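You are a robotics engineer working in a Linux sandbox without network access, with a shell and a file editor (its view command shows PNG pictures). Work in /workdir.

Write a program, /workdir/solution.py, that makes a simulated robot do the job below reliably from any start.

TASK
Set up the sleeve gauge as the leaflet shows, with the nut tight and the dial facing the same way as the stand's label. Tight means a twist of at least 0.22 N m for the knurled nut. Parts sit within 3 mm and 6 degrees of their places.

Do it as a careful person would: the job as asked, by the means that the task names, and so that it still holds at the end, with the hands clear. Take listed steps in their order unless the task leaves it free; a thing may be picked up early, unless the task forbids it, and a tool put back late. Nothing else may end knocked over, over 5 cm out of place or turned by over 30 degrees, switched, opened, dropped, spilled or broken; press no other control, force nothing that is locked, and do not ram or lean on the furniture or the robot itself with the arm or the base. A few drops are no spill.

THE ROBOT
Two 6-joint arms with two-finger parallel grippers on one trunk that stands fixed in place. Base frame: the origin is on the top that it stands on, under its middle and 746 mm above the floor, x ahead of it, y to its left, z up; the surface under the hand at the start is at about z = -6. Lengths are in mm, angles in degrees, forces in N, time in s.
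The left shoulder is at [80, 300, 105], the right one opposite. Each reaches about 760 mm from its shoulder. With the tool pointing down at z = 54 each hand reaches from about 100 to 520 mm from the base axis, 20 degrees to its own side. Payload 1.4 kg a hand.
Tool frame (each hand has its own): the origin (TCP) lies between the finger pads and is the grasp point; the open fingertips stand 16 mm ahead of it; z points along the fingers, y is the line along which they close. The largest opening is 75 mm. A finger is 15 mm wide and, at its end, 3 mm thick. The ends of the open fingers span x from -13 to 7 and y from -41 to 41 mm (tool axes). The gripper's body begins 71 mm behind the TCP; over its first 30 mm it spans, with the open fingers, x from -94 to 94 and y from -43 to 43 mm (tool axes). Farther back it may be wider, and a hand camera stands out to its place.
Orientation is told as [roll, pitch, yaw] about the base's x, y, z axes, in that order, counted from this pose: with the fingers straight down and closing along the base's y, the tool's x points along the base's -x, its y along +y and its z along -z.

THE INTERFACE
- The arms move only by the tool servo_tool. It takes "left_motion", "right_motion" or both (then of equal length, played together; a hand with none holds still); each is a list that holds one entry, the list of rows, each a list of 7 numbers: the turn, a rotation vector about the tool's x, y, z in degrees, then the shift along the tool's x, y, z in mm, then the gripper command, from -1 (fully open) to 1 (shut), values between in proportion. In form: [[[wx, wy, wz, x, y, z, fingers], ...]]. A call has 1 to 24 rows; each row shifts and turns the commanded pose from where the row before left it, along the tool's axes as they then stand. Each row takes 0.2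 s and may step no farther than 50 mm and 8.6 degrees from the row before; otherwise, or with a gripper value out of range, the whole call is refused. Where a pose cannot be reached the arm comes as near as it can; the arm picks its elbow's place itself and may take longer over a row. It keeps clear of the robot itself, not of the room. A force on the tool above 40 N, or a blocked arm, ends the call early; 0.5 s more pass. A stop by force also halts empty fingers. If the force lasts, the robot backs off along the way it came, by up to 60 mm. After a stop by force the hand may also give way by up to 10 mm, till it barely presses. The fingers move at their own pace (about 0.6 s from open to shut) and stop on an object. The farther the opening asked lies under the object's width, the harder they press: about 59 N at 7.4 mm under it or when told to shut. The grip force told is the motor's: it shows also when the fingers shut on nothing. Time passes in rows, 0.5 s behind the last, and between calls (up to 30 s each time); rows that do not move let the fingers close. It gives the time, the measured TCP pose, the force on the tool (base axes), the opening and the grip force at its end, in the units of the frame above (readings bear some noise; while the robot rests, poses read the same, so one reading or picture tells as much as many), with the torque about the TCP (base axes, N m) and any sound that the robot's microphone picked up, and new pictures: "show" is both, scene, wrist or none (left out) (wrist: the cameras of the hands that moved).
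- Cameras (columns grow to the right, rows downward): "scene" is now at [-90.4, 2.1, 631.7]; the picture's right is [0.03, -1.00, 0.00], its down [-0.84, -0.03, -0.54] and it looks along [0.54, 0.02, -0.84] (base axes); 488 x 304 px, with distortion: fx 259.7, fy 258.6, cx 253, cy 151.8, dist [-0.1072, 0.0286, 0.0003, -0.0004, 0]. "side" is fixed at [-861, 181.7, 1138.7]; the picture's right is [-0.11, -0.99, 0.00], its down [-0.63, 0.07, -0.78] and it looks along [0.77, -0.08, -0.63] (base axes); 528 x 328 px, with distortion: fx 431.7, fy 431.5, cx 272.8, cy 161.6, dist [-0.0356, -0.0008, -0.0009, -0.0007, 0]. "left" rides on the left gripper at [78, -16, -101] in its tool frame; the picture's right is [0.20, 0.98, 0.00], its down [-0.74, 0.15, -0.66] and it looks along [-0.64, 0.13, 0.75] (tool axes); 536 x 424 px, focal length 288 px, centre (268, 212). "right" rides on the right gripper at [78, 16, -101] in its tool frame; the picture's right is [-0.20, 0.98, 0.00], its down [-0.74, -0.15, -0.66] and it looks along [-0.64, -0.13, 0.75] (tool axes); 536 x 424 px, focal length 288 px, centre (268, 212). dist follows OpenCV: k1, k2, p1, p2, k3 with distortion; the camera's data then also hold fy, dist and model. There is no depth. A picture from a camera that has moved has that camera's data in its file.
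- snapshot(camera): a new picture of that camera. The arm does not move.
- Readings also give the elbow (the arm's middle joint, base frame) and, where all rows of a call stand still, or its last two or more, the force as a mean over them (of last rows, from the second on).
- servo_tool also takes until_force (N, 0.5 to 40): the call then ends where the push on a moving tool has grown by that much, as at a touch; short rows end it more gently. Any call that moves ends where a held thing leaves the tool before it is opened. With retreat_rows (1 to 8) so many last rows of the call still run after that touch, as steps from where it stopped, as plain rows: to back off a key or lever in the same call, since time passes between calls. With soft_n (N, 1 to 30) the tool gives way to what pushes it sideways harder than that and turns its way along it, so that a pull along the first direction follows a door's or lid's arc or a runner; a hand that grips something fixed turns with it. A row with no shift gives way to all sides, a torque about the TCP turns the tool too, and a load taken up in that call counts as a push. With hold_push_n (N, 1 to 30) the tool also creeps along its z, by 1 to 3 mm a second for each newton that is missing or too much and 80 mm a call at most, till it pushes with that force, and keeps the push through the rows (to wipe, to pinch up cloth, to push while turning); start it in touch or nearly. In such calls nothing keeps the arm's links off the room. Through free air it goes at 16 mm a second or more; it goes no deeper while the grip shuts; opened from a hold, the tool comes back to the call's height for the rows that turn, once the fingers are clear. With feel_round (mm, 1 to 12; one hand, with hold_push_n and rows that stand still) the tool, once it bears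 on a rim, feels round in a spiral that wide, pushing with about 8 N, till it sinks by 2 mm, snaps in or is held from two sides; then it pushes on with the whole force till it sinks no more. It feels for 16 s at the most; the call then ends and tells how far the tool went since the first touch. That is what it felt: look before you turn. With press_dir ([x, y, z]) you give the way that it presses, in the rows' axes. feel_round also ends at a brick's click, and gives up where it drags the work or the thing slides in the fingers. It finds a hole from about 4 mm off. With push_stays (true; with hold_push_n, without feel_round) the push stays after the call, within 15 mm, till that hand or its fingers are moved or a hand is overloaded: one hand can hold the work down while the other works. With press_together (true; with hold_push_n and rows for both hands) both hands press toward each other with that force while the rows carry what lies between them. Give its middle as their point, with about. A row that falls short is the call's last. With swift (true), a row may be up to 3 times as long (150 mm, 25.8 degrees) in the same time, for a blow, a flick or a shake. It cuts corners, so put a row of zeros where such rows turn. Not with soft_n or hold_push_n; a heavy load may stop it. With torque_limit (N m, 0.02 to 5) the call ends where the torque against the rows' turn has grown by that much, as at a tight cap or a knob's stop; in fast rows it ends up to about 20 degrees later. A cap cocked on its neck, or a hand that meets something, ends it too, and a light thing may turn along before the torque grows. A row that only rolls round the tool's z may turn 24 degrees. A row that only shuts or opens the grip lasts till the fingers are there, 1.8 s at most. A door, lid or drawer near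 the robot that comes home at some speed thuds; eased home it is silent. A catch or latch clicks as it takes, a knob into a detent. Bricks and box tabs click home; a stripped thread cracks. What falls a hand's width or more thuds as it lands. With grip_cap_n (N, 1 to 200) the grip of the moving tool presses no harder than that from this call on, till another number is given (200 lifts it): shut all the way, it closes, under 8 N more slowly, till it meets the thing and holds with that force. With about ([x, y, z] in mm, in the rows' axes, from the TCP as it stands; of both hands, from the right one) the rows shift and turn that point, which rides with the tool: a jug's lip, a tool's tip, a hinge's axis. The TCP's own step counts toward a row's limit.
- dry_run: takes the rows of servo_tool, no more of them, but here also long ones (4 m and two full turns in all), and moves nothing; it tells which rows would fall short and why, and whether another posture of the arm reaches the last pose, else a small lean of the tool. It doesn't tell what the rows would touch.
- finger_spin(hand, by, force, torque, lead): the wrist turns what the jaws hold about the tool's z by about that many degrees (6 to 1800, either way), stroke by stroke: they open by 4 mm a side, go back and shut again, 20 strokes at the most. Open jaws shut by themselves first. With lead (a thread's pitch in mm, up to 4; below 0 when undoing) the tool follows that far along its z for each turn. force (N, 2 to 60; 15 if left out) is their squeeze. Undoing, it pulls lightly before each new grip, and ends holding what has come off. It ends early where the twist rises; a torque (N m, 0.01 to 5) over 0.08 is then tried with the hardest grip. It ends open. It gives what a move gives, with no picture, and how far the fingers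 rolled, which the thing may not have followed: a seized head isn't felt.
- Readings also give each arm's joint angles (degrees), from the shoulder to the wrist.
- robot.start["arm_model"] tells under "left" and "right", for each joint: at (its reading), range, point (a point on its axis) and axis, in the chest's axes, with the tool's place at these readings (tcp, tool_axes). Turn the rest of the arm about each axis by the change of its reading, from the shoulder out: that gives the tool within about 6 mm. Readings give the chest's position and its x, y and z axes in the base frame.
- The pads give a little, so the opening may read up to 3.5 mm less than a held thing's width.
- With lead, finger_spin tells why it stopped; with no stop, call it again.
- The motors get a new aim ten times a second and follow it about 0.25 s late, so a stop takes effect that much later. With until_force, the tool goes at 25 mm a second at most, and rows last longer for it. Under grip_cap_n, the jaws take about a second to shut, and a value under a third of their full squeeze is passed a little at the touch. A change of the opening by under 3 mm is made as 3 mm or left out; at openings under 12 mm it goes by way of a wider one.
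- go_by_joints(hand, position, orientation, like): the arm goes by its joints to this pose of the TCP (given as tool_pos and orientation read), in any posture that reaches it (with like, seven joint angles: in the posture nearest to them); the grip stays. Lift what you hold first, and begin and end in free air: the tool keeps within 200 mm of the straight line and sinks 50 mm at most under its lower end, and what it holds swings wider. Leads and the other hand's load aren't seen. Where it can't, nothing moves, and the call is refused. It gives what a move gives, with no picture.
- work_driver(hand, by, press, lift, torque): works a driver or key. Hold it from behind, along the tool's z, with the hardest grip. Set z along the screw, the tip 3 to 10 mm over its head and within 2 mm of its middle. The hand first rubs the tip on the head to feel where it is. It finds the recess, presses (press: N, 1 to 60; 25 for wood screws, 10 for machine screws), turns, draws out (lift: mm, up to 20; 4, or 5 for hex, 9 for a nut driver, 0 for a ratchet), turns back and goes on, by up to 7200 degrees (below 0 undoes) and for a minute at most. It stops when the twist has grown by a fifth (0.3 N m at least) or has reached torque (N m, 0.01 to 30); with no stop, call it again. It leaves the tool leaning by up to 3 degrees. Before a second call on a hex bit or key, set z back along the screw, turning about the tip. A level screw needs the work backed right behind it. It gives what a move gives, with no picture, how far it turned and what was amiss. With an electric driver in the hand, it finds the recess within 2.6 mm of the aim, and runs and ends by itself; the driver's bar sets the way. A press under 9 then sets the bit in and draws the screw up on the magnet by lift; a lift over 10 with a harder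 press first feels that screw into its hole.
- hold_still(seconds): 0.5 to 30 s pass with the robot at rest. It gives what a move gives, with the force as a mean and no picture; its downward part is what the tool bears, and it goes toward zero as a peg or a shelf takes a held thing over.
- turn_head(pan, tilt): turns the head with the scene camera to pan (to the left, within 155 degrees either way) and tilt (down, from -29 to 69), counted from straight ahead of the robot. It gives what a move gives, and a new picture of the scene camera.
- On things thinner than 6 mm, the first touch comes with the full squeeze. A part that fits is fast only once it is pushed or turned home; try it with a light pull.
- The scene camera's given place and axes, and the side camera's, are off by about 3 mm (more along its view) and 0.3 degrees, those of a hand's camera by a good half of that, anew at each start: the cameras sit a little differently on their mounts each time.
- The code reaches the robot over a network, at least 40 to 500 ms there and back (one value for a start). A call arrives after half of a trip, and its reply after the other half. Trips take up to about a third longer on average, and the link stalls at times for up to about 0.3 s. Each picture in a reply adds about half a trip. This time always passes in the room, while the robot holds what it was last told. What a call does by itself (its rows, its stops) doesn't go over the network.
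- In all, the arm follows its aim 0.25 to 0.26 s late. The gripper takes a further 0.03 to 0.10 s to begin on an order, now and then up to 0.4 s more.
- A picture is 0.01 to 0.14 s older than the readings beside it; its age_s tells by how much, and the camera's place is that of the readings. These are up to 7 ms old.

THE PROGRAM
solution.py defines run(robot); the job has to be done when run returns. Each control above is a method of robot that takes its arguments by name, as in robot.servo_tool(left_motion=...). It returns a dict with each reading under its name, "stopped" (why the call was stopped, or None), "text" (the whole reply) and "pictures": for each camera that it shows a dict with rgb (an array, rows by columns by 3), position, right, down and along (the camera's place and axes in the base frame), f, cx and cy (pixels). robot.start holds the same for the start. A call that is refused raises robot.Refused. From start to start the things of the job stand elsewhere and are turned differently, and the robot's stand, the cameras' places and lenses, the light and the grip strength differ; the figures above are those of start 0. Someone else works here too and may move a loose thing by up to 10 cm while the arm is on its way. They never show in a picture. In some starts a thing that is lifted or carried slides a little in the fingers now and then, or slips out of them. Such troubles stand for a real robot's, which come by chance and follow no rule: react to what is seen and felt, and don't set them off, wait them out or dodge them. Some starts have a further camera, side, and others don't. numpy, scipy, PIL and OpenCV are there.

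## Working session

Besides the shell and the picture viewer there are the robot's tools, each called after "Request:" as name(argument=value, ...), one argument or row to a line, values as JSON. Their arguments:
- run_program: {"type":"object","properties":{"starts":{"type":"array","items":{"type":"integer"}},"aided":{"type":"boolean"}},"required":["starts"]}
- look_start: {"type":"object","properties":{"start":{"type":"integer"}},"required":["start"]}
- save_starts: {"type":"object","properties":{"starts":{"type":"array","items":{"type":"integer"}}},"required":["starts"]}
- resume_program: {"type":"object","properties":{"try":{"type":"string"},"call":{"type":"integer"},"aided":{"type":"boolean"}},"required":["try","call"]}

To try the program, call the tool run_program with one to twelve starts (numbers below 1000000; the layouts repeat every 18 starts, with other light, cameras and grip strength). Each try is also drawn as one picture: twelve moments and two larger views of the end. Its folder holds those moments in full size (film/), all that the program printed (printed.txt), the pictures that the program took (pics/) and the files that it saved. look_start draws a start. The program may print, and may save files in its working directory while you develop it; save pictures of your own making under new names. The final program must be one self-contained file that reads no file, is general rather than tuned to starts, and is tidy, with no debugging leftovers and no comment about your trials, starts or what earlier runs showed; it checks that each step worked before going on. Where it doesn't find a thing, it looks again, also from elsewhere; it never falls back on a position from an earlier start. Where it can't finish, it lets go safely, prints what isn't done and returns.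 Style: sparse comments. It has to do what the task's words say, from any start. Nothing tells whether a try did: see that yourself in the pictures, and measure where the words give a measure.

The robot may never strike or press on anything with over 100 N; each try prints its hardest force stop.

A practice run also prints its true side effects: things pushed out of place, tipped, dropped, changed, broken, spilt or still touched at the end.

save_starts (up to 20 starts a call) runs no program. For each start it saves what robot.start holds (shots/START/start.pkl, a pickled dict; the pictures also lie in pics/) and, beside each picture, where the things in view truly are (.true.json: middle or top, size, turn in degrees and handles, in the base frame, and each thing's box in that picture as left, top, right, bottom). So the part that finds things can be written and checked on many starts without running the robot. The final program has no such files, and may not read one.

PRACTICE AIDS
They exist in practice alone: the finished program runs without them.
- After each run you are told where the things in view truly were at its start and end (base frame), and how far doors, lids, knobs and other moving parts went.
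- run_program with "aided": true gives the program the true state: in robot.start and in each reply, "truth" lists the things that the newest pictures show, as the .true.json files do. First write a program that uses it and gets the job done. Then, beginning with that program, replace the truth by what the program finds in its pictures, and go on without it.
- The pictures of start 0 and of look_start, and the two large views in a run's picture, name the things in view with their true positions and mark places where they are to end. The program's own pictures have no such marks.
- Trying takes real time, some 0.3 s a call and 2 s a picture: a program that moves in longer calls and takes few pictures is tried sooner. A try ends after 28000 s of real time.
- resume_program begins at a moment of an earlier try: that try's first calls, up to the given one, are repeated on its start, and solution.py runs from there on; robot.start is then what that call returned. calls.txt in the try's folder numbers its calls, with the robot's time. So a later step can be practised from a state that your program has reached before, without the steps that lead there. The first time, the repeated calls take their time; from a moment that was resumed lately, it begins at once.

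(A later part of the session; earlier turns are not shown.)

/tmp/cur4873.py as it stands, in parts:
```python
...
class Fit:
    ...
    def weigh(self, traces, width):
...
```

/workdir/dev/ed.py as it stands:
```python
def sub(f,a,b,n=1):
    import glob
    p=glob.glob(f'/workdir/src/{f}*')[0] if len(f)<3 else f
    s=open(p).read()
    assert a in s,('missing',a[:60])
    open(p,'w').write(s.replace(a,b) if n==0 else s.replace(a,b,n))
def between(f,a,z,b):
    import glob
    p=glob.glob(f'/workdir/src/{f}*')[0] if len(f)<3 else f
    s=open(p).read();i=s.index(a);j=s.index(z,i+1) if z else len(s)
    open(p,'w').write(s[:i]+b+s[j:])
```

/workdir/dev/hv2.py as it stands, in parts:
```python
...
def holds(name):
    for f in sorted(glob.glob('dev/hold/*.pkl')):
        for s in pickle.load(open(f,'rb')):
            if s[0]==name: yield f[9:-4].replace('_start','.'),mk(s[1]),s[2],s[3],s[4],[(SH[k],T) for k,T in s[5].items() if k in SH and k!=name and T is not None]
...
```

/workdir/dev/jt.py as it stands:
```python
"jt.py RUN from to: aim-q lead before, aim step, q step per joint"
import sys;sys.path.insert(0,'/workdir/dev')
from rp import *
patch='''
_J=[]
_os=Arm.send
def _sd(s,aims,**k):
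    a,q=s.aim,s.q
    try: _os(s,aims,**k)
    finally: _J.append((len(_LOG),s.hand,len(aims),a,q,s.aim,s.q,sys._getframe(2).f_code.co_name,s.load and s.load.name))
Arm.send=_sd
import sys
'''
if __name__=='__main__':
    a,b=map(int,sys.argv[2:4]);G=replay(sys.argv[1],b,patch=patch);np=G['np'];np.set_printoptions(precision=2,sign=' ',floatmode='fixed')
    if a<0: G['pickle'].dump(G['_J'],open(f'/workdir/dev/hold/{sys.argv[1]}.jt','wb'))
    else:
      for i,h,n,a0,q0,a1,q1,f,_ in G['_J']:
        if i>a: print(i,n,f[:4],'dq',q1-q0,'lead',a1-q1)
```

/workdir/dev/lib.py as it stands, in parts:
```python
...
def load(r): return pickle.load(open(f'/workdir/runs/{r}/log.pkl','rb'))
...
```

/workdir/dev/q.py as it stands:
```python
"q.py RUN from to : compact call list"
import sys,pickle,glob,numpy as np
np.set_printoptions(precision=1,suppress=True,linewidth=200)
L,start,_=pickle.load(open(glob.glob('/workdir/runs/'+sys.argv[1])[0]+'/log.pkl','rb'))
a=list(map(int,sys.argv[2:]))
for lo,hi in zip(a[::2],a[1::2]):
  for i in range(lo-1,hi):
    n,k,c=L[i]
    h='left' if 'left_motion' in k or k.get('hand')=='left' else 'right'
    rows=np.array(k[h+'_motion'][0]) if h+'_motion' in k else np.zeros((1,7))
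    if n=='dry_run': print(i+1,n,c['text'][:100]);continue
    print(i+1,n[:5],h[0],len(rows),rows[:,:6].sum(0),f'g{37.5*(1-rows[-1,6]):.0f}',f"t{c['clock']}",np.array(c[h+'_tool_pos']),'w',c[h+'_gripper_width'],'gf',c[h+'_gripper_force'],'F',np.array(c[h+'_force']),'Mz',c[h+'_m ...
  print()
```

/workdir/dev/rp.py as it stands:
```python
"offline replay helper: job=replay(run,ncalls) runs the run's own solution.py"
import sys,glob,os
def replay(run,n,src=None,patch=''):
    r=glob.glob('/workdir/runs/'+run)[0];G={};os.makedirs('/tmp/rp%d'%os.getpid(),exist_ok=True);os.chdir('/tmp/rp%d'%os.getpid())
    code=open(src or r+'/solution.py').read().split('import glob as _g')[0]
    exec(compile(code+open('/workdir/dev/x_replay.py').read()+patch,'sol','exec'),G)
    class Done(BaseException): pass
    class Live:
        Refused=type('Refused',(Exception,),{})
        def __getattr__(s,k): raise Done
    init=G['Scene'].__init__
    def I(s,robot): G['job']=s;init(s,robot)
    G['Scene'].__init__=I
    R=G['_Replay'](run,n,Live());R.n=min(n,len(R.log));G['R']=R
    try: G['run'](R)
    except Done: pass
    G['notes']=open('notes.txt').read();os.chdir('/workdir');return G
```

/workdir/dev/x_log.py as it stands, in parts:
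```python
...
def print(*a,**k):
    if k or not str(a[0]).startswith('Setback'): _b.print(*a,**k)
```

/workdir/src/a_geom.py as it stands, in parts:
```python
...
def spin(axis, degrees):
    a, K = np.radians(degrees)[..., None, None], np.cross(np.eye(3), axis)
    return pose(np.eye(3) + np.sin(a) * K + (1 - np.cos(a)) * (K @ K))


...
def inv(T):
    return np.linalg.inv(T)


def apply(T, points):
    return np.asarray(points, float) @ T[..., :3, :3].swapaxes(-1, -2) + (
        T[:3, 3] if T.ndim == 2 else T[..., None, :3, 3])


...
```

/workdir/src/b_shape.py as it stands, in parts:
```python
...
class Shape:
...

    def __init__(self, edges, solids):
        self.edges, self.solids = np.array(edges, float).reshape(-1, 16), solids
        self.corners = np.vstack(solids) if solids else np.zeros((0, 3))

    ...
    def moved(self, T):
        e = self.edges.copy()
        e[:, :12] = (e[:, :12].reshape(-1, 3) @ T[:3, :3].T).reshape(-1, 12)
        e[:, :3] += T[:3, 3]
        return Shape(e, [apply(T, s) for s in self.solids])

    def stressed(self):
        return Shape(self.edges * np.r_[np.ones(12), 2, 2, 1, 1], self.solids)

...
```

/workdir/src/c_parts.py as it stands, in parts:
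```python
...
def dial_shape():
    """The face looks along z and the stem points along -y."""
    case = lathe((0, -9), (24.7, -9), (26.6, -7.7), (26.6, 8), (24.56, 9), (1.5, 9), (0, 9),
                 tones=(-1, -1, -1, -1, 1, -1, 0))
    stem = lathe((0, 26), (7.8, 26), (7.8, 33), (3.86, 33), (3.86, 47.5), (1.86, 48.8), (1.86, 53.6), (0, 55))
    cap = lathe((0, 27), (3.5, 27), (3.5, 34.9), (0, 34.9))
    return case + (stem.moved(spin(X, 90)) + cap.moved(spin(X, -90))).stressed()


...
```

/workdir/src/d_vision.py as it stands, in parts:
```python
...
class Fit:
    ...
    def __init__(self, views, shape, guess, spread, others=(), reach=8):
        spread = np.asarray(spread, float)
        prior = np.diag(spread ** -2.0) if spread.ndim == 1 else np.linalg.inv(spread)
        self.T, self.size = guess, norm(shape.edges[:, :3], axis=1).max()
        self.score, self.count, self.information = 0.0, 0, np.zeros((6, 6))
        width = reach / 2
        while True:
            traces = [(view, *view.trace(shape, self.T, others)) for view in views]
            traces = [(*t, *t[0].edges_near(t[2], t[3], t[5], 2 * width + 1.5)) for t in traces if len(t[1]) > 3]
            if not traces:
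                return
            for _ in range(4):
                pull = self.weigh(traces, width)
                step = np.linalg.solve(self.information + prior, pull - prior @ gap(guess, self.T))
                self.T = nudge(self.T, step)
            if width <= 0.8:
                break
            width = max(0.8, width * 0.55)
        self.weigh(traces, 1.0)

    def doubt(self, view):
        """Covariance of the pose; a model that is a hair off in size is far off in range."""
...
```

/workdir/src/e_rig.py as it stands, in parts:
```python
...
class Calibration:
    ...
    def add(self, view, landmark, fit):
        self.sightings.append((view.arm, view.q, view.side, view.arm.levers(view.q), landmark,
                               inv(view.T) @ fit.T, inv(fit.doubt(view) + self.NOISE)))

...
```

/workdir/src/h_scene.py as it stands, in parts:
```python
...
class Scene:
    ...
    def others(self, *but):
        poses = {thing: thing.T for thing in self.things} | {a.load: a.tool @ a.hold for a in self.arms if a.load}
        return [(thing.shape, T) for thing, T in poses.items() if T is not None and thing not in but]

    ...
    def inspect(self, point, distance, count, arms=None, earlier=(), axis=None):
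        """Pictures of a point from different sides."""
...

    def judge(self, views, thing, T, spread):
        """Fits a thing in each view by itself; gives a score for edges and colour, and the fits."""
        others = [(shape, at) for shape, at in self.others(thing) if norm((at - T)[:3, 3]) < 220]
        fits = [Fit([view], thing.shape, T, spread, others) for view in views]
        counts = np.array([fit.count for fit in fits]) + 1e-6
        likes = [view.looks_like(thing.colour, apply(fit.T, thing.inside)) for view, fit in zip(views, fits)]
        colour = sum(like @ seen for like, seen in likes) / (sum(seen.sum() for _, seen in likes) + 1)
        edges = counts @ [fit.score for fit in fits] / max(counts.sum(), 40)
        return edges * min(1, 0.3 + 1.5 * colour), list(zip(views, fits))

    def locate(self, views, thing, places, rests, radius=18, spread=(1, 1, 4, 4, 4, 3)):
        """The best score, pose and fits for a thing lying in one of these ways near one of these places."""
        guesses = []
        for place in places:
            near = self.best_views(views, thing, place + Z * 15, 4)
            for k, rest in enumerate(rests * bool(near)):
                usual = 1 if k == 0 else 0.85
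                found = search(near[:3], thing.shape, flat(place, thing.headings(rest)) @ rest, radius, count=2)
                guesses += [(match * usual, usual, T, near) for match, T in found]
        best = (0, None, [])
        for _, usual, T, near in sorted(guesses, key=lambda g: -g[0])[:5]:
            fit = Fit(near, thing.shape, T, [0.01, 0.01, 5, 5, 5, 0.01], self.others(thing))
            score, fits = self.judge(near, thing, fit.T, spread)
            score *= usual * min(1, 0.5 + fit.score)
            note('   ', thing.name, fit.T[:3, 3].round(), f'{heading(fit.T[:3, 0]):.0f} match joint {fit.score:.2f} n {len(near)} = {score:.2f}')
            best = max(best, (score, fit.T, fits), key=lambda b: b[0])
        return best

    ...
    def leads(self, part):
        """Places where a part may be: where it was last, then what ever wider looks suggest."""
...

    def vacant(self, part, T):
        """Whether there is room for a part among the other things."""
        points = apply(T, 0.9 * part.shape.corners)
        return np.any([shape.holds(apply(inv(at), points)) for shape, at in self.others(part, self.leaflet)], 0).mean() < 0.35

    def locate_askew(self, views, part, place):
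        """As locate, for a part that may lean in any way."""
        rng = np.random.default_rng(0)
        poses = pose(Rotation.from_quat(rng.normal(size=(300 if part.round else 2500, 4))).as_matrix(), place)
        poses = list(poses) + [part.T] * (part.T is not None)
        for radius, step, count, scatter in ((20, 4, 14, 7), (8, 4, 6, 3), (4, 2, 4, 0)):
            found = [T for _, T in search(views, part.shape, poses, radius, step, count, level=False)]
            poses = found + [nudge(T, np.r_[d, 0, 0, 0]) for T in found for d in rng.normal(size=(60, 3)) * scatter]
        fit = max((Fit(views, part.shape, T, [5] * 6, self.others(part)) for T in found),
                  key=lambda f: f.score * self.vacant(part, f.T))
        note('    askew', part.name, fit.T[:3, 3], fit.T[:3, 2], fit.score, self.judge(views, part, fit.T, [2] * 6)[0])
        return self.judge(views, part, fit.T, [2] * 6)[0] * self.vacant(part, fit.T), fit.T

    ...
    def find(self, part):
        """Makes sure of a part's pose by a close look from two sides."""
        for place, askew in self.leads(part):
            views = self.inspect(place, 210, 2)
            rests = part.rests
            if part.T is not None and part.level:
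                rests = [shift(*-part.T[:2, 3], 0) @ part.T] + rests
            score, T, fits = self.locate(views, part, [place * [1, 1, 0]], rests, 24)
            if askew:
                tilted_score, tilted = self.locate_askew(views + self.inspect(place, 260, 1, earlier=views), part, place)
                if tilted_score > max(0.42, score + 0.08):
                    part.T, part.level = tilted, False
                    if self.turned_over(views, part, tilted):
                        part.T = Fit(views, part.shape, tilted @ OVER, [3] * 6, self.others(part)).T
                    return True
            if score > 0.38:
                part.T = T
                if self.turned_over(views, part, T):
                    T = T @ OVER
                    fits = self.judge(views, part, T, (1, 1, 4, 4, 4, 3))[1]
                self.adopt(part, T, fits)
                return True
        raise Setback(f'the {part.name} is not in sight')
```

View /workdir/v/a.png

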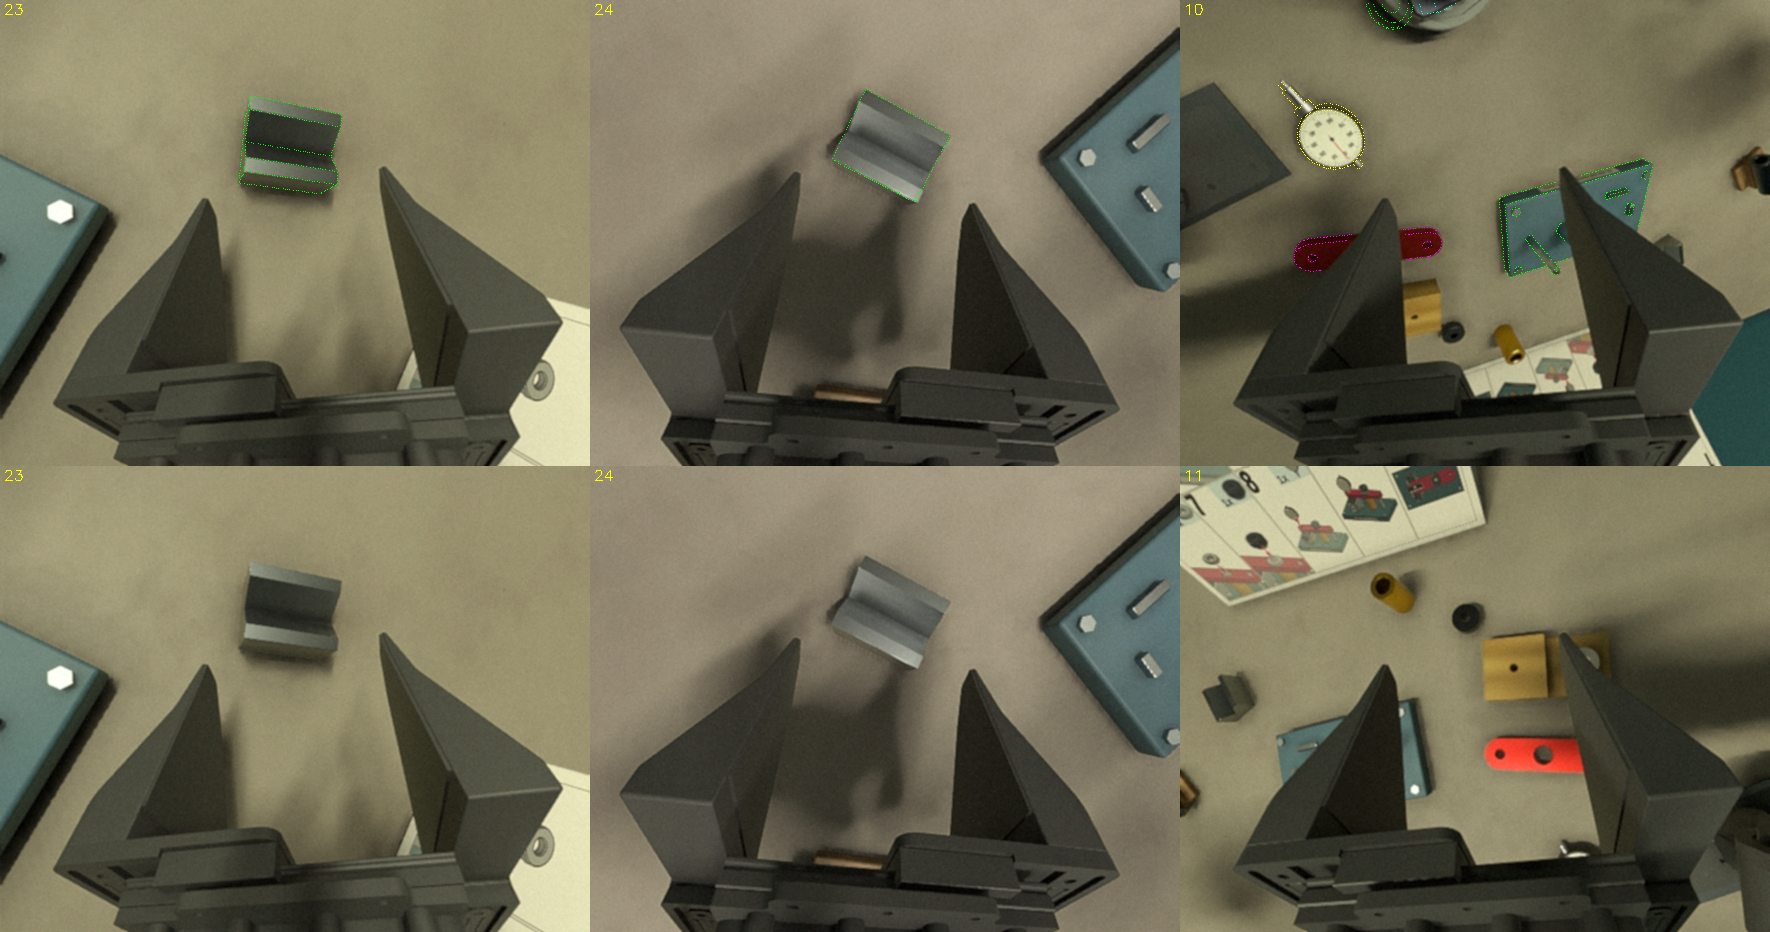

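```bash
cd /workdir && export OMP_NUM_THREADS=1; python - <<'E'
import sys;sys.path.insert(0,'dev')
from ed import *
sub('b','''    def __init__(self, edges, solids):''','''    par = 1.0  # how well the edges show, against those of a plain part

    def __init__(self, edges, solids):''')
sub('c',"""    return case + (stem.moved(spin(X, 90)) + cap.moved(spin(X, -90))).stressed()
""","""    shape = case + (stem.moved(spin(X, 90)) + cap.moved(spin(X, -90))).stressed()
    shape.par = 0.78
    return shape
""")
sub('d',"""        self.weigh(traces, 1.0)
""","""        self.weigh(traces, 1.0)
        self.score /= shape.par
""")
sub('h',"score *= usual * min(1, 0.5 + fit.score)","score *= usual * min(1, 0.5 + fit.score) * self.vacant(thing, fit.T)")
between('h',"    def vacant(self, part, T):","    def locate_askew(","")
sub('h',"    def judge(self,",'''    def vacant(self, thing, T):
        """Whether there is room for a thing among the others."""
        points = apply(T, 0.9 * thing.shape.corners)
        blocks = self.others(thing, self.leaflet) + [(self.feet, np.eye(4))]
        return np.any([shape.holds(apply(inv(at), points)) for shape, at in blocks], 0).mean() < 0.35

    def judge(self,''')
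sub('h',"""        for place, askew in self.leads(part):
            views = self.inspect(place, 210, 2)
""","""        for n, (place, askew) in enumerate(self.leads(part)):
            if not (views := self.inspect(place, 210, 2)):
                continue
""")
sub('h',"            if score > 0.38:","            if score > max(0.38 - 0.03 * n, 0.31):")
E
dev/n 030_start43 | sed -n '/== nut/,/== dial/p' | cut -c1-130 | head -60; dev/n 030_start46 | sed -n '/== dial/,$p' | tail -22;  dev/n 030_start45 | sed -n '/== dial/,$p' | tail -21 | head -16
```

```text
[470/69] == nut
[480/72] votes nut [0 2 1.9]
[480/72] plan nut right grasp 28 site 1 cost 5.3 pick 0.7 put 0.6
[488/73] sight nut 0.57 n163 [-0.1 0.1 0.1 0.3 -0.3 -0.5] 
[490/74] sight nut 0.60 n173 [-0.1 0.1 0.1 0.1 -0.2 -0.1] 
[497/74] grasp miss [0 0.7 -0.1 0.7 0 0.3] tilt 17.0
[498/74] width 34.8
[503/75] hold nut 0.61 n127 [-0.1 0.1 0 -0.7 -0.2 -0.6]
[503/75] sight stand 0.53 n258 [0.3 -0.2 -0.1 -0.2 0.1 0.4] 
[503/75] off [-1 0 -1 5.3 -5.4 21.9]
[512/76] hold nut 0.40 n127 [0.2 -4 -0.1 1.5 0 -0.3] SLID 0.46 [-0.8 -7.9 0.1 0.7 -0.2 0.8]
[512/76] sight stand 0.64 n206 [0.1 0 0 0.3 0.8 -0.3] 
[512/76] off [7.5 -0.5 0.1 -0.8 -0.8 2.7]
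[523/76] lowered nut 1.2 [-0.2 -0.4 1.2] tilt 10.0
[531/76] pull 65 7.0 [-2.9 -3.6 -2.7] [1.8 1 8.6]
[532/76] SETBACK the right arm cannot reach there
[541/77] hold nut 0.46 n129 [0.5 -4.4 0 1.3 0 0.1]
[541/77] off [0.7 -0.7 -0.4 -4 -1.7 17.4]
[545/77] lowered nut -0.9 [0 0.5 0.1] tilt 7.0
[561/80] votes nut [0 2 2.]
[561/80] plan nut right grasp 28 site 1 cost 5.3 pick 0.7 put 0.6
[569/81] sight nut 0.57 n162 [-0.1 0.1 0.1 0.4 0.3 -0.2] 
[571/82] sight nut 0.58 n167 [0 0 0 -0.1 0.2 -0.1] 
[573/82] grasp miss [0 0.3 0.1 -0.5 -0.1 -0.1] tilt 18.0
[574/82] width 34.8
[579/83] hold nut 0.58 n126 [-0.1 -0.3 0 -1.7 -0.2 -1.5]
[579/83] sight stand 0.49 n237 [0 -0.2 0.1 0 0.3 -0.2] 
[579/83] off [-0.3 0 -1.2 3.8 -4.3 23.5]
[587/84] hold nut 0.57 n124 [-0.1 -0.2 0 -0.1 0 -0.]
[587/84] sight stand 0.50 n229 [0.1 -0.1 -0.4 0.1 0.2 0.] 
[587/84] off [-0.7 0.6 0.1 0.5 0 4.4]
[595/84] lowered nut -0.8 [0.3 0 -0.8] tilt 17.0
[605/84] pull 75 0.7 [1.6 0.6 -6.6] [0.3 -0.5 0.1]
[609/84] strokes left 145 tilt 30.0 first 75
[842/84] tight after 1834.627342417456
[850/86] sight stand 0.49 n235 [-0.5 0.2 -0.4 -1.6 0.4 1.7] 
[850/86] sight stand 0.63 n274 [0 0 0 0.5 -1 -0.3] 
[850/86] seated nut 0.48 n327 [0.6 0.1 -0.1 -0.] 0.49 [-0.3 0.9 -4.7 0.1 -0.2 -0.1]
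[850/86] == dial
[898/104] grasp miss [0.2 -0.4 0.2 0.7 0.4 0.2] tilt 42.0
[899/104] width 53.0
[905/105] hold dial 0.69 n191 [0 -0.5 -0.1 -0.2 0.1 -0.1]
[905/105] sight gauge arm 0.82 n123 [0.2 -0.1 0.1 1.1 0.1 -0.8] 
[905/105] off [-0.6 2 0.2 -1.1 0.8 5.9]
[911/106] hold dial 0.71 n193 [0 -0.1 0 0 0 0.]
[911/106] sight gauge arm 0.80 n128 [0 -0.2 -0.1 -0.8 -1.3 -0.] 
[911/106] off [-0.3 0.2 0.1 1.1 1 3.9]
[925/106] lowered dial 12.8 [1 1.6 12.8] tilt 50.0
[925/106] BLOCKED
[927/107] hold dial 0.72 n190 [0 -0.2 0 0.1 0 -0.1]
[927/107] sight gauge arm 0.78 n146 [-0.1 -0.3 -0.1 0.1 -0.1 0.3] 
[927/107] off [1.1 -0.9 1 1.5 1 -5.5]
[935/108] hold dial 0.71 n190 [0 0 0 0 0 -0.]
[935/108] sight gauge arm 0.78 n132 [0 -0.2 0 -0.1 -0.1 -0.1] 
[935/108] off [-0.2 0.2 -0.3 0.3 -0.1 4.7]
[947/108] lowered dial -0.2 [-0.3 0.6 -0.2] tilt 48.0
[956/110] sight gauge arm 0.84 n105 [0.1 0 -0.1 0 0.1 -0.5] 
[956/110] sight gauge arm 0.74 n141 [0 -0.1 -0.3 -0.3 1.6 0.7] 
[956/110] seated dial 0.44 n393 [-0.4 0 0 0.] 0.48 [0.1 1.2 -0.4 -0.3 0.1 0.5]
[963/112] votes dial [0 0 2 2.]
[968/112] cpu 188
[861/103] width 53.1
[867/104] hold dial 0.69 n192 [0.2 -0.3 0 -0.3 0.5 -0.8]
[867/104] sight gauge arm 0.83 n127 [0.1 -0.2 0 0.8 -0.1 -1.1] 
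[867/104] off [-0.4 1.9 0 -5.3 -1.2 3.8]
[874/105] hold dial 0.73 n196 [-0.1 0 -0.2 0.4 0.1 -0.5]
[874/105] sight gauge arm 0.85 n135 [0.1 -0.2 0.1 0.7 -0.8 -0.2] 
[874/105] off [-0.3 0.4 -0.5 -0.1 0.9 3.7]
[885/105] lowered dial 14.0 [1 0.3 14.] tilt 48.0
[885/105] BLOCKED
[887/106] hold dial 0.75 n196 [-0.1 0 -0.1 0.3 0 -0.4]
[887/106] sight gauge arm 0.80 n140 [0 -0.3 0 0.3 0 0.3] 
[887/106] off [-0.3 0.2 0.6 0.3 1.6 -1.1]
[895/107] hold dial 0.74 n194 [-0.1 0 -0.1 0.2 0 -0.3]
[895/107] sight gauge arm 0.83 n130 [-0.1 -0.3 0 -0.1 0 0.2] 
[895/107] off [-0.4 0.6 -0.2 0.9 0.5 5.7]
[908/107] lowered dial -0.2 [-1.1 0 -0.2] tilt 48.0
```

```bash
cd /workdir && export OMP_NUM_THREADS=1; cat > dev/tr.py <<'E'
"tr.py RUN name from to: true track"
import pickle,sys
L=pickle.load(open(f'runs/{sys.argv[1]}/log.pkl','rb'))[0];last=None
for i in range(int(sys.argv[3]),int(sys.argv[4])+1):
    c=L[i-1][2];t=[(*map(int,x['centre']),int(x['yaw']),x.get('tilt')) for x in c.get('truth',[]) if sys.argv[2] in x['name']]
    if t and t!=last: print(i,*t,c.get('left_gripper_width'),c.get('right_gripper_width'),end=' | ');last=t
E
python dev/tr.py 030_start43 nut 498 546; echo; grep -h SLID runs/02[6-9]_*/notes.txt runs/030_*/notes.txt | sed 's/  */ /g' | cut -c1-150
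```

```text
498 (407, -156, 6, 62, 1) 75.0 34.8 | 500 (407, -157, 52, 62, 1) 75.0 34.8 | 502 (317, 44, 140, 120, 0) 75.0 34.8 | 504 (312, 51, 120, 121, 1) 75.0 34.8 | 505 (312, 48, 111, 128, 7) 75.0 34.2 | 506 (312, 48, 112, 128, 7) 75.0 34.2 | 507 (311, 48, 117, 128, 8) 75.0 34.2 | 508 (311, 48, 124, 128, 9) 75.0 34.2 | 509 (311, 49, 125, 128, 9) 75.0 34.2 | 510 (310, 48, 117, 128, 8) 75.0 34.2 | 511 (311, 49, 117, 128, 8) 75.0 34.2 | 513 (310, 48, 118, 128, 1) 75.0 34.2 | 514 (313, 51, 114, 128, 1) 75.0 34.2 | 515 (312, 49, 114, 128, 1) 75.0 34.2 | 518 (313, 51, 114, 128, 1) 75.0 34.2 | 519 (312, 48, 111, 133, 7) 75.0 34.2 | 523 (312, 48, 111, 132, 7) 75.0 34.0 | 524 (312, 48, 111, 120, 7) 75.0 34.0 | 525 (312, 48, 111, 106, 7) 75.0 34.0 | 526 (311, 48, 111, 93, 7) 75.0 34.0 | 527 (311, 48, 111, 80, 7) 75.0 34.0 | 528 (311, 49, 111, 68, 7) 75.0 34.0 | 529 (311, 49, 111, 67, 7) 75.0 34.0 | 530 (312, 50, 113, 67, 6) 75.0 34.0 | 531 (312, 49, 118, 67, 7) 75.0 34.0 | 532 (317, 56, 124, 68, 9) 75.0 34.0 | 534 (317, 56, 124, 67, 9) 75.0 34.0 | 535 (316, 55, 123, 67, 8) 75.0 34.0 | 537 (314, 52, 153, 68, 12) 75.0 34.0 | 538 (314, 51, 153, 68, 12) 75.0 34.0 | 540 (403, -157, 30, 93, 5) 75.0 34.0 | 542 (407, -157, 15, 93, 4) 75.0 34.0 | 543 (408, -156, 11, 93, 4) 75.0 34.0 | 545 (407, -155, 7, 93, 3) 75.0 34.0 | 
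[344/52] hold spacer 0.47 n143 [-0.4 2.5 0.1 1.1 0.3 -0.3] SLID 0.65 [-0.3 -0.4 0.3 0.5 -0.1 5.3]
[512/76] hold nut 0.40 n127 [ 0.2 -4. -0.1 1.5 0. -0.3] SLID 0.46 [-0.8 -7.9 0.1 0.7 -0.2 0.8]
```

```bash
cd /workdir && export OMP_NUM_THREADS=1; python dev/q.py 030_start43 502 523 | cut -c1-170; python dev/jt.py 030_start43 502 523 | cut -c1-190
```

```text
502 servo r 12 [ -16.3    0.6  -57.  -135.3  192.6  -46.7] g0 t679.9 [322.4  36.9 153.5] w 34.8 gf 57.7 F [-2.7 -4.1 -3. ] Mz -0.02 
503 servo r 1 [ 0.  0.  0.  0. -0.  0.] g0 t680.7 [322.4  36.9 153.6] w 34.8 gf 58.1 F [-1.2 -3.5 -2.9] Mz 0.02 
504 servo r 7 [-1.4  0.6 -0.8  1.1  4.9 25.6] g0 t683.2 [317.3  44.8 133.3] w 34.8 gf 57.8 F [0.7 0.3 0.1] Mz -0.02 
505 servo r 5 [ 2.9 -1.5 -0.4  1.5 -2.5 -8.6] g0 t684.7 [318.1  42.6 125.1] w 34.2 gf 55.2 F [ 1.8  2.6 -0.1] Mz -0.02 
506 servo r 2 [-0.2 -1.2  0.8 -3.3  2.8 -6.5] g0 t685.7 [317.4  42.8 126. ] w 34.2 gf 55.1 F [ 4.   4.3 -0.5] Mz 0.06 
507 servo r 1 [ 0.2 -0.5 -0.1 -1.   0.4 -3.8] g0 t686.5 [316.5  42.3 130.9] w 34.2 gf 53.9 F [ 0.1  0.7 -2.2] Mz 0.01 
508 servo r 2 [ 0.1 -0.  -1.1 -0.  -1.1 -0.8] g0 t687.5 [316.5  41.8 137.9] w 34.2 gf 54.7 F [ 1.9  1.4 -1.9] Mz -0.04 
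509 servo r 4 [-0.3  2.   1.3  3.7 -3.  15.6] g0 t688.8 [317.4  43.  137.6] w 34.2 gf 54.5 F [ 0.2  0.2 -0.4] Mz 0.03 
510 servo r 3 [-1.1  1.6  0.4  5.2  2.7  4.9] g0 t690.0 [317.3  41.3 129.7] w 34.2 gf 54.7 F [-1.6 -3.4 -3.4] Mz 0.04 
511 servo r 5 [  1.   -2.9  -1.3  -8.1  -0.5 -13.4] g0 t691.6 [317.2  43.1 130.9] w 34.2 gf 54.7 F [-0.4 -0.8 -2.9] Mz -0.06 
512 servo r 1 [0. 0. 0. 0. 0. 0.] g0 t692.4 [316.9  43.2 130.9] w 34.2 gf 54.7 F [ 0.3 -0.3 -2.3] Mz 0.0 
513 servo r 17 [-0.5  9.3  0.4  3.3  0.4  9.4] g0 t696.8 [316.4  43.8 132.7] w 34.2 gf 54.7 F [-2.1 -3.  -2.4] Mz 0.01 
514 servo r 2 [ 0.7 -0.4  0.4 -2.7 -4.6  5.2] g0 t697.8 [320.3  45.5 128.5] w 34.2 gf 54.4 F [-3.9 -6.3 -3.5] Mz -0.01 
515 servo r 4 [ -0.8  -0.9  -0.2   2.3   5.4 -12.5] g0 t699.2 [317.5  44.6 128.9] w 34.2 gf 54.8 F [ 0.8  1.2 -0.7] Mz 0.01 
516 servo r 1 [ 0.   0.1 -0.7 -0.1 -0.8  0.6] g0 t700.0 [318.   44.4 128.9] w 34.2 gf 55.3 F [ 1.4  2.  -0.4] Mz -0.01 
517 servo r 1 [ 0.1 -0.1 -0.1 -0.4 -0.4  0.1] g0 t700.7 [318.   44.2 128.9] w 34.2 gf 55.3 F [-0.7 -0.7 -2.7] Mz 0.01 
518 servo r 3 [-0.4  0.6  1.  -1.9 -2.  12.7] g0 t701.9 [319.   46.7 128.4] w 34.2 gf 54.8 F [1.1 1.6 0.6] Mz 0.01 
519 servo r 2 [-0.9  1.3  0.   4.2  2.4  2.7] g0 t702.9 [318.1  44.2 125.8] w 34.2 gf 54.2 F [-0.9 -1.8 -1.1] Mz 0.02 
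520 servo r 2 [ 0.4 -0.6  0.2 -3.2 -2.4  2.9] g0 t703.9 [317.6  44.7 125.7] w 34.2 gf 53.9 F [-0.6 -1.3  0.7] Mz 0.01 
521 servo r 1 [-0.2  0.4 -0.1  0.2 -0.4  4. ] g0 t704.6 [318.6  44.1 125.7] w 34.2 gf 54.6 F [ 0.2 -0.5  2.8] Mz 0.02 
522 servo r 2 [-0.6  0.6 -0.8  1.4  0.5  2.8] g0 t705.6 [317.9  44.4 125.5] w 34.2 gf 54.2 F [-0.5 -1.   2.4] Mz 0.0 
523 servo r 3 [ 0.2 -0.6  0.9  1.   2.  -1.9] g0 t706.8 [318.   44.4 125.7] w 34.0 gf 53.8 F [3.2 4.8 7.5] Mz 0.03 

503 1 __in dq [-0.02 -0.11  0.16 -0.13  0.06  0.01] lead [ 0.46  0.35 -0.95  0.25  0.67  0.27]
504 7 corr dq [ 1.00 -0.28  5.22 -4.58  0.52  0.16] lead [ 0.25  0.50 -0.16  0.12  0.80  0.37]
505 5 corr dq [-0.03 -1.11  3.69 -2.72 -0.56  0.19] lead [ 0.28 -2.11  0.43 -0.62 -0.13  0.06]
506 2 corr dq [ 0.05 -0.44  0.52 -0.45 -0.01 -0.49] lead [ 0.23 -2.41 -0.49  0.10  0.75 -0.37]
507 1 corr dq [-0.03 -0.59 -0.16  0.30  0.23  0.06] lead [ 0.26 -2.36 -0.33 -0.20  0.63 -0.39]
508 2 corr dq [-0.01 -1.00  0.02  0.00  0.02  0.43] lead [ 0.27 -1.47 -0.35 -0.21  0.52  0.30]
509 4 corr dq [ 0.04  0.15 -0.14 -0.26 -0.19 -0.37] lead [ 0.22  0.62 -0.21 -0.41 -0.20 -0.39]
510 3 corr dq [-0.08  1.20 -0.18  0.60 -0.14 -0.15] lead [ 0.31  0.23 -0.02  0.13 -0.06 -0.38]
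511 5 corr dq [ 0.07 -0.11 -0.08 -0.25  0.25  0.15] lead [ 0.24 -1.64 -0.08 -0.52  0.54  0.31]
512 1 __in dq [ 0.04 -0.03  0.04 -0.00  0.01  0.06] lead [ 0.20 -1.62 -0.12 -0.52  0.53  0.25]
513 17 corr dq [  1.57   7.97 -13.61  11.05  -3.84  -0.49] lead [ 0.50  0.66 -1.28  0.79 -0.80 -0.51]
514 2 corr dq [-0.12  0.85 -0.45 -0.47 -0.47 -0.18] lead [ 0.47  0.30 -0.56 -0.20 -0.67 -0.62]
515 4 corr dq [ 0.17 -0.10  0.09  0.47  0.14 -0.13] lead [ 0.18 -1.27 -0.65  0.70  0.34 -0.24]
516 1 corr dq [-0.08 -0.09  0.15 -0.12  0.09  0.27] lead [ 0.26 -1.10 -0.79  0.77  0.20  0.17]
517 1 corr dq [ 0.01  0.07 -0.12  0.13 -0.06  0.00] lead [ 0.26 -1.17 -0.67  0.52  0.26  0.27]
518 3 corr dq [ 0.07  0.00  0.10 -0.69  0.02 -0.12] lead [ 0.19  0.52 -0.77  0.29  0.23 -0.52]
519 2 corr dq [-0.06  0.40 -0.05  0.66 -0.10 -0.05] lead [ 0.25  0.60 -0.72  0.72  0.34 -0.35]
520 2 corr dq [ 0.07 -0.10  0.20 -0.18  0.05 -0.07] lead [ 0.18  1.02 -0.92 -0.12  0.24 -0.58]
521 1 corr dq [-0.13  0.18 -0.31  0.21 -0.05  0.04] lead [ 0.31  1.34 -0.53 -0.47  0.29 -0.45]
522 2 corr dq [ 0.12  0.04 -0.01  0.07 -0.05  0.08] lead [ 0.19  1.71 -0.52 -0.16  0.50  0.35]
523 3 corr dq [-0.06 -0.22  0.32 -0.27  0.11 -0.06] lead [ 0.25  0.42  1.33 -1.16  0.52 -0.53]
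523 3 trai dq [ 0.00  0.00  0.00  0.00  0.00  0.00] lead [ 0.25  0.42  1.33 -1.16  0.52 -0.53]
```

Request:
save_starts(
  starts=[100,101,102,103,104,105,106,107,108,109,110,111,112,113,114,115,116,117,118,119],
)

```text
shots/100: start.pkl, pics/000_scene.true.json, pics/000_right.true.json, pics/000_left.true.json, pics/000_side.true.json
shots/101: start.pkl, pics/000_scene.true.json, pics/000_right.true.json, pics/000_left.true.json
shots/102: start.pkl, pics/000_scene.true.json, pics/000_right.true.json, pics/000_left.true.json, pics/000_side.true.json
shots/103: start.pkl, pics/000_scene.true.json, pics/000_right.true.json, pics/000_left.true.json, pics/000_side.true.json
shots/104: start.pkl, pics/000_scene.true.json, pics/000_right.true.json, pics/000_left.true.json, pics/000_side.true.json
shots/105: start.pkl, pics/000_scene.true.json, pics/000_right.true.json, pics/000_left.true.json, pics/000_side.true.json
shots/106: start.pkl, pics/000_scene.true.json, pics/000_right.true.json, pics/000_left.true.json, pics/000_side.true.json
shots/107: start.pkl, pics/000_scene.true.json, pics/000_right.true.json, pics/000_left.true.json
shots/108: start.pkl, pics/000_scene.true.json, pics/000_right.true.json, pics/000_left.true.json, pics/000_side.true.json
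shots/109: start.pkl, pics/000_scene.true.json, pics/000_right.true.json, pics/000_left.true.json, pics/000_side.true.json
shots/110: start.pkl, pics/000_scene.true.json, pics/000_right.true.json, pics/000_left.true.json, pics/000_side.true.json
shots/111: start.pkl, pics/000_scene.true.json, pics/000_right.true.json, pics/000_left.true.json, pics/000_side.true.json
shots/112: start.pkl, pics/000_scene.true.json, pics/000_right.true.json, pics/000_left.true.json, pics/000_side.true.json
shots/113: start.pkl, pics/000_scene.true.json, pics/000_right.true.json, pics/000_left.true.json, pics/000_side.true.json
shots/114: start.pkl, pics/000_scene.true.json, pics/000_right.true.json, pics/000_left.true.json, pics/000_side.true.json
shots/115: start.pkl, pics/000_scene.true.json, pics/000_right.true.json, pics/000_left.true.json
shots/116: start.pkl, pics/000_scene.true.json, pics/000_right.true.json, pics/000_left.true.json
shots/117: start.pkl, pics/000_scene.true.json, pics/000_right.true.json, pics/000_left.true.json
shots/118: start.pkl, pics/000_scene.true.json, pics/000_right.true.json, pics/000_left.true.json, pics/000_side.true.json
shots/119: start.pkl, pics/000_scene.true.json, pics/000_right.true.json, pics/000_left.true.json, pics/000_side.true.json
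```

```bash
cd /workdir; ls shots | tr '\n' ' '; ls shots/100 shots/100/pics; python - <<'E'
import json,glob
for s in (100,118,10,101,119,11,115,7):
    d={}
    for f in glob.glob(f'shots/{s}/pics/*.true.json')+glob.glob(f'shots/{s}/*.true.json'):
        j=json.load(open(f));j=j['things'] if isinstance(j,dict) else j
        d.update({t['name']:t['centre'] for t in j})
    print(s,[(k.split()[0][:4],int(v[0]),int(v[1])) for k,v in sorted(d.items())])
E
```

```text
0 1 10 100 101 102 103 104 105 106 107 108 109 11 110 111 112 113 114 115 116 117 118 119 12 13 14 15 16 17 2 3 4 5 6 7 8 9 shots/100:
pics
start.pkl

shots/100/pics:
000_left.json
000_left.png
000_left.true.json
000_right.json
000_right.png
000_right.true.json
000_scene.json
000_scene.png
000_scene.true.json
000_side.json
000_side.png
000_side.true.json
100 [('bras', 439, 16), ('dial', 359, -189), ('dial', 520, -230), ('gaug', 126, 24), ('knur', 334, 137), ('leaf', 668, 18), ('slee', 219, 170), ('test', 219, 170), ('thic', 525, -270), ('vee', 443, 160)]
118 [('bras', 439, 16), ('dial', 359, -189), ('dial', 520, -230), ('gaug', 126, 24), ('knur', 334, 137), ('leaf', 668, 18), ('slee', 219, 170), ('test', 219, 170), ('thic', 525, -270), ('vee', 443, 160)]
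10 [('bras', 439, 16), ('dial', 359, -189), ('dial', 520, -230), ('gaug', 126, 24), ('knur', 334, 137), ('leaf', 668, 18), ('slee', 219, 170), ('test', 219, 170), ('thic', 525, -270), ('vee', 443, 160)]
101 [('bras', 366, -164), ('dial', 389, -279), ('dial', 241, -564), ('gaug', 114, -481), ('knur', 344, -387), ('leaf', 568, -318), ('slee', 198, -96), ('test', 198, -96), ('thic', 231, -603), ('vee', 84, -124)]
119 [('bras', 366, -164), ('dial', 389, -279), ('dial', 241, -564), ('gaug', 114, -481), ('knur', 344, -387), ('leaf', 568, -318), ('slee', 198, -96), ('test', 198, -96), ('thic', 231, -603), ('vee', 84, -124)]
11 [('bras', 636, 161), ('dial', 571, 63), ('dial', 264, -34), ('gaug', 233, 115), ('knur', 462, 19), ('leaf', 669, -91), ('slee', 565, 328), ('test', 565, 328), ('thic', 230, -54), ('vee', 465, 389)]
115 [('bras', 479, -89), ('dial', 77, -138), ('dial', 306, -210), ('gaug', 212, -171), ('knur', 407, -155), ('leaf', 661, -61), ('slee', 409, 381), ('test', 409, 381), ('thic', 289, -247), ('vee', 493, 218)]
7 [('bras', 535, -51), ('dial', 285, -370), ('dial', 498, -260), ('gaug', 405, -298), ('knur', 531, -149), ('leaf', 644, 97), ('slee', 154, 231), ('test', 154, 231), ('thic', 512, -298), ('vee', 328, 175)]
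```

Request:
save_starts(
  starts=[50000,50001,50002,50003,50004,50005,50006,50007,50008,50009,50010,50011,50012,50013,50014,50015,50016,50017],
)

```text
shots/50000: start.pkl, pics/000_scene.true.json, pics/000_right.true.json, pics/000_left.true.json, pics/000_side.true.json
shots/50001: start.pkl, pics/000_scene.true.json, pics/000_right.true.json, pics/000_left.true.json, pics/000_side.true.json
shots/50002: start.pkl, pics/000_scene.true.json, pics/000_right.true.json, pics/000_left.true.json, pics/000_side.true.json
shots/50003: start.pkl, pics/000_scene.true.json, pics/000_right.true.json, pics/000_left.true.json
shots/50004: start.pkl, pics/000_scene.true.json, pics/000_right.true.json, pics/000_left.true.json, pics/000_side.true.json
shots/50005: start.pkl, pics/000_scene.true.json, pics/000_right.true.json, pics/000_left.true.json, pics/000_side.true.json
shots/50006: start.pkl, pics/000_scene.true.json, pics/000_right.true.json, pics/000_left.true.json, pics/000_side.true.json
shots/50007: start.pkl, pics/000_scene.true.json, pics/000_right.true.json, pics/000_left.true.json
shots/50008: start.pkl, pics/000_scene.true.json, pics/000_right.true.json, pics/000_left.true.json, pics/000_side.true.json
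shots/50009: start.pkl, pics/000_scene.true.json, pics/000_right.true.json, pics/000_left.true.json, pics/000_side.true.json
shots/50010: start.pkl, pics/000_scene.true.json, pics/000_right.true.json, pics/000_left.true.json, pics/000_side.true.json
shots/50011: start.pkl, pics/000_scene.true.json, pics/000_right.true.json, pics/000_left.true.json
shots/50012: start.pkl, pics/000_scene.true.json, pics/000_right.true.json, pics/000_left.true.json, pics/000_side.true.json
shots/50013: start.pkl, pics/000_scene.true.json, pics/000_right.true.json, pics/000_left.true.json, pics/000_side.true.json
shots/50014: start.pkl, pics/000_scene.true.json, pics/000_right.true.json, pics/000_left.true.json, pics/000_side.true.json
shots/50015: start.pkl, pics/000_scene.true.json, pics/000_right.true.json, pics/000_left.true.json, pics/000_side.true.json
shots/50016: start.pkl, pics/000_scene.true.json, pics/000_right.true.json, pics/000_left.true.json, pics/000_side.true.json
shots/50017: start.pkl, pics/000_scene.true.json, pics/000_right.true.json, pics/000_left.true.json
```

```bash
cd /workdir && cat > dev/lay.py <<'E'
"distinct layouts among shots and runs"
import json,glob,pickle,collections,os
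A=collections.defaultdict(set)
def sig(T):
    d={t['name']:t['centre'] for t in T};v=d.get('vee block',[0,0]);return int(v[0]),int(v[1])
for s in os.listdir('shots'):
    T=[]
    for f in glob.glob(f'shots/{s}/pics/*.true.json'):
        j=json.load(open(f));T+=j['things'] if isinstance(j,dict) else j
    A[int(s)%18,sig(T)].add(s)
for r in glob.glob('runs/0[2-9]*_start*/log.pkl'):
    if r[5:8]<'024': continue
    st=pickle.load(open(r,'rb'))[1];s=r.split('start')[1].split('/')[0]
    if 'truth' in st: A[int(s)%18,sig(st['truth'])].add('R'+s)
for k in sorted(A): print(k,*sorted(A[k]))
E
timeout 300 python dev/lay.py
```

```text
(0, (450, 109)) 0 108 50004 R18 R36 R54
(1, (151, -7)) 1 109 50005 R19 R37
(2, (275, 216)) 110 2 50006 R20 R38
(3, (533, 299)) 111 3 50007 R21 R39
(4, (307, 212)) 112 4 50008 R22 R40
(5, (509, 55)) 113 5 50009 R41 R5
(6, (263, 185)) 114 50010 6 R24 R42
(7, (328, 175)) 50011 7 R25
(7, (493, 218)) 115 R43
(8, (123, 172)) 116 50012 8 R44 R8
(9, (409, 332)) 50013
(9, (468, 293)) 117 9 R45 R9
(10, (443, 160)) 10 100 118 50014 R28 R46
(11, (84, -124)) 101 119
(11, (465, 389)) 11 50015 R29 R47
(12, (148, 257)) 102 12 50016 R12 R48
(13, (290, 181)) 103 13 50017 R31 R49
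(14, (202, -180)) 104 14 50000 R32 R50
(15, (394, 293)) 105 15 50001 R33 R51
(16, (352, 193)) 106 16 50002 R16 R52
(17, (148, 54)) 107 17 50003 R17 R53
```

Request:
save_starts(
  starts=[120,121,122,123,124,125,126,127,128,129,130,131,132,133,134,135,136,137,138,139],
)

```text
shots/120: start.pkl, pics/000_scene.true.json, pics/000_right.true.json, pics/000_left.true.json, pics/000_side.true.json
shots/121: start.pkl, pics/000_scene.true.json, pics/000_right.true.json, pics/000_left.true.json, pics/000_side.true.json
shots/122: start.pkl, pics/000_scene.true.json, pics/000_right.true.json, pics/000_left.true.json, pics/000_side.true.json
shots/123: start.pkl, pics/000_scene.true.json, pics/000_right.true.json, pics/000_left.true.json, pics/000_side.true.json
shots/124: start.pkl, pics/000_scene.true.json, pics/000_right.true.json, pics/000_left.true.json, pics/000_side.true.json
shots/125: start.pkl, pics/000_scene.true.json, pics/000_right.true.json, pics/000_left.true.json
shots/126: start.pkl, pics/000_scene.true.json, pics/000_right.true.json, pics/000_left.true.json, pics/000_side.true.json
shots/127: start.pkl, pics/000_scene.true.json, pics/000_right.true.json, pics/000_left.true.json
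shots/128: start.pkl, pics/000_scene.true.json, pics/000_right.true.json, pics/000_left.true.json
shots/129: start.pkl, pics/000_scene.true.json, pics/000_right.true.json, pics/000_left.true.json, pics/000_side.true.json
shots/130: start.pkl, pics/000_scene.true.json, pics/000_right.true.json, pics/000_left.true.json, pics/000_side.true.json
shots/131: start.pkl, pics/000_scene.true.json, pics/000_right.true.json, pics/000_left.true.json, pics/000_side.true.json
shots/132: start.pkl, pics/000_scene.true.json, pics/000_right.true.json, pics/000_left.true.json, pics/000_side.true.json
shots/133: start.pkl, pics/000_scene.true.json, pics/000_right.true.json, pics/000_left.true.json
shots/134: start.pkl, pics/000_scene.true.json, pics/000_right.true.json, pics/000_left.true.json, pics/000_side.true.json
shots/135: start.pkl, pics/000_scene.true.json, pics/000_right.true.json, pics/000_left.true.json, pics/000_side.true.json
shots/136: start.pkl, pics/000_scene.true.json, pics/000_right.true.json, pics/000_left.true.json, pics/000_side.true.json
shots/137: start.pkl, pics/000_scene.true.json, pics/000_right.true.json, pics/000_left.true.json, pics/000_side.true.json
shots/138: start.pkl, pics/000_scene.true.json, pics/000_right.true.json, pics/000_left.true.json
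shots/139: start.pkl, pics/000_scene.true.json, pics/000_right.true.json, pics/000_left.true.json, pics/000_side.true.json
```

Request:
save_starts(
  starts=[140,141,142,143,144,145,146,147,148,149,150,151,152,153,154,155,156,157,158,159],
)

```text
shots/140: start.pkl, pics/000_scene.true.json, pics/000_right.true.json, pics/000_left.true.json
shots/141: start.pkl, pics/000_scene.true.json, pics/000_right.true.json, pics/000_left.true.json, pics/000_side.true.json
shots/142: start.pkl, pics/000_scene.true.json, pics/000_right.true.json, pics/000_left.true.json, pics/000_side.true.json
shots/143: start.pkl, pics/000_scene.true.json, pics/000_right.true.json, pics/000_left.true.json
shots/144: start.pkl, pics/000_scene.true.json, pics/000_right.true.json, pics/000_left.true.json, pics/000_side.true.json
shots/145: start.pkl, pics/000_scene.true.json, pics/000_right.true.json, pics/000_left.true.json
shots/146: start.pkl, pics/000_scene.true.json, pics/000_right.true.json, pics/000_left.true.json, pics/000_side.true.json
shots/147: start.pkl, pics/000_scene.true.json, pics/000_right.true.json, pics/000_left.true.json, pics/000_side.true.json
shots/148: start.pkl, pics/000_scene.true.json, pics/000_right.true.json, pics/000_left.true.json, pics/000_side.true.json
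shots/149: start.pkl, pics/000_scene.true.json, pics/000_right.true.json, pics/000_left.true.json, pics/000_side.true.json
shots/150: start.pkl, pics/000_scene.true.json, pics/000_right.true.json, pics/000_left.true.json, pics/000_side.true.json
shots/151: start.pkl, pics/000_scene.true.json, pics/000_right.true.json, pics/000_left.true.json, pics/000_side.true.json
shots/152: start.pkl, pics/000_scene.true.json, pics/000_right.true.json, pics/000_left.true.json
shots/153: start.pkl, pics/000_scene.true.json, pics/000_right.true.json, pics/000_left.true.json, pics/000_side.true.json
shots/154: start.pkl, pics/000_scene.true.json, pics/000_right.true.json, pics/000_left.true.json
shots/155: start.pkl, pics/000_scene.true.json, pics/000_right.true.json, pics/000_left.true.json
shots/156: start.pkl, pics/000_scene.true.json, pics/000_right.true.json, pics/000_left.true.json, pics/000_side.true.json
shots/157: start.pkl, pics/000_scene.true.json, pics/000_right.true.json, pics/000_left.true.json, pics/000_side.true.json
shots/158: start.pkl, pics/000_scene.true.json, pics/000_right.true.json, pics/000_left.true.json, pics/000_side.true.json
shots/159: start.pkl, pics/000_scene.true.json, pics/000_right.true.json, pics/000_left.true.json, pics/000_side.true.json
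```

Request:
save_starts(
  starts=[160,161,162,163,164,165,166,167,168,169,170,171,172,173,174,175,176,177,178,179],
)

```text
shots/160: start.pkl, pics/000_scene.true.json, pics/000_right.true.json, pics/000_left.true.json, pics/000_side.true.json
shots/161: start.pkl, pics/000_scene.true.json, pics/000_right.true.json, pics/000_left.true.json
shots/162: start.pkl, pics/000_scene.true.json, pics/000_right.true.json, pics/000_left.true.json, pics/000_side.true.json
shots/163: start.pkl, pics/000_scene.true.json, pics/000_right.true.json, pics/000_left.true.json, pics/000_side.true.json
shots/164: start.pkl, pics/000_scene.true.json, pics/000_right.true.json, pics/000_left.true.json, pics/000_side.true.json
shots/165: start.pkl, pics/000_scene.true.json, pics/000_right.true.json, pics/000_left.true.json, pics/000_side.true.json
shots/166: start.pkl, pics/000_scene.true.json, pics/000_right.true.json, pics/000_left.true.json, pics/000_side.true.json
shots/167: start.pkl, pics/000_scene.true.json, pics/000_right.true.json, pics/000_left.true.json, pics/000_side.true.json
shots/168: start.pkl, pics/000_scene.true.json, pics/000_right.true.json, pics/000_left.true.json, pics/000_side.true.json
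shots/169: start.pkl, pics/000_scene.true.json, pics/000_right.true.json, pics/000_left.true.json, pics/000_side.true.json
shots/170: start.pkl, pics/000_scene.true.json, pics/000_right.true.json, pics/000_left.true.json, pics/000_side.true.json
shots/171: start.pkl, pics/000_scene.true.json, pics/000_right.true.json, pics/000_left.true.json, pics/000_side.true.json
shots/172: start.pkl, pics/000_scene.true.json, pics/000_right.true.json, pics/000_left.true.json, pics/000_side.true.json
shots/173: start.pkl, pics/000_scene.true.json, pics/000_right.true.json, pics/000_left.true.json, pics/000_side.true.json
shots/174: start.pkl, pics/000_scene.true.json, pics/000_right.true.json, pics/000_left.true.json
shots/175: start.pkl, pics/000_scene.true.json, pics/000_right.true.json, pics/000_left.true.json, pics/000_side.true.json
shots/176: start.pkl, pics/000_scene.true.json, pics/000_right.true.json, pics/000_left.true.json, pics/000_side.true.json
shots/177: start.pkl, pics/000_scene.true.json, pics/000_right.true.json, pics/000_left.true.json, pics/000_side.true.json
shots/178: start.pkl, pics/000_scene.true.json, pics/000_right.true.json, pics/000_left.true.json, pics/000_side.true.json
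shots/179: start.pkl, pics/000_scene.true.json, pics/000_right.true.json, pics/000_left.true.json
```

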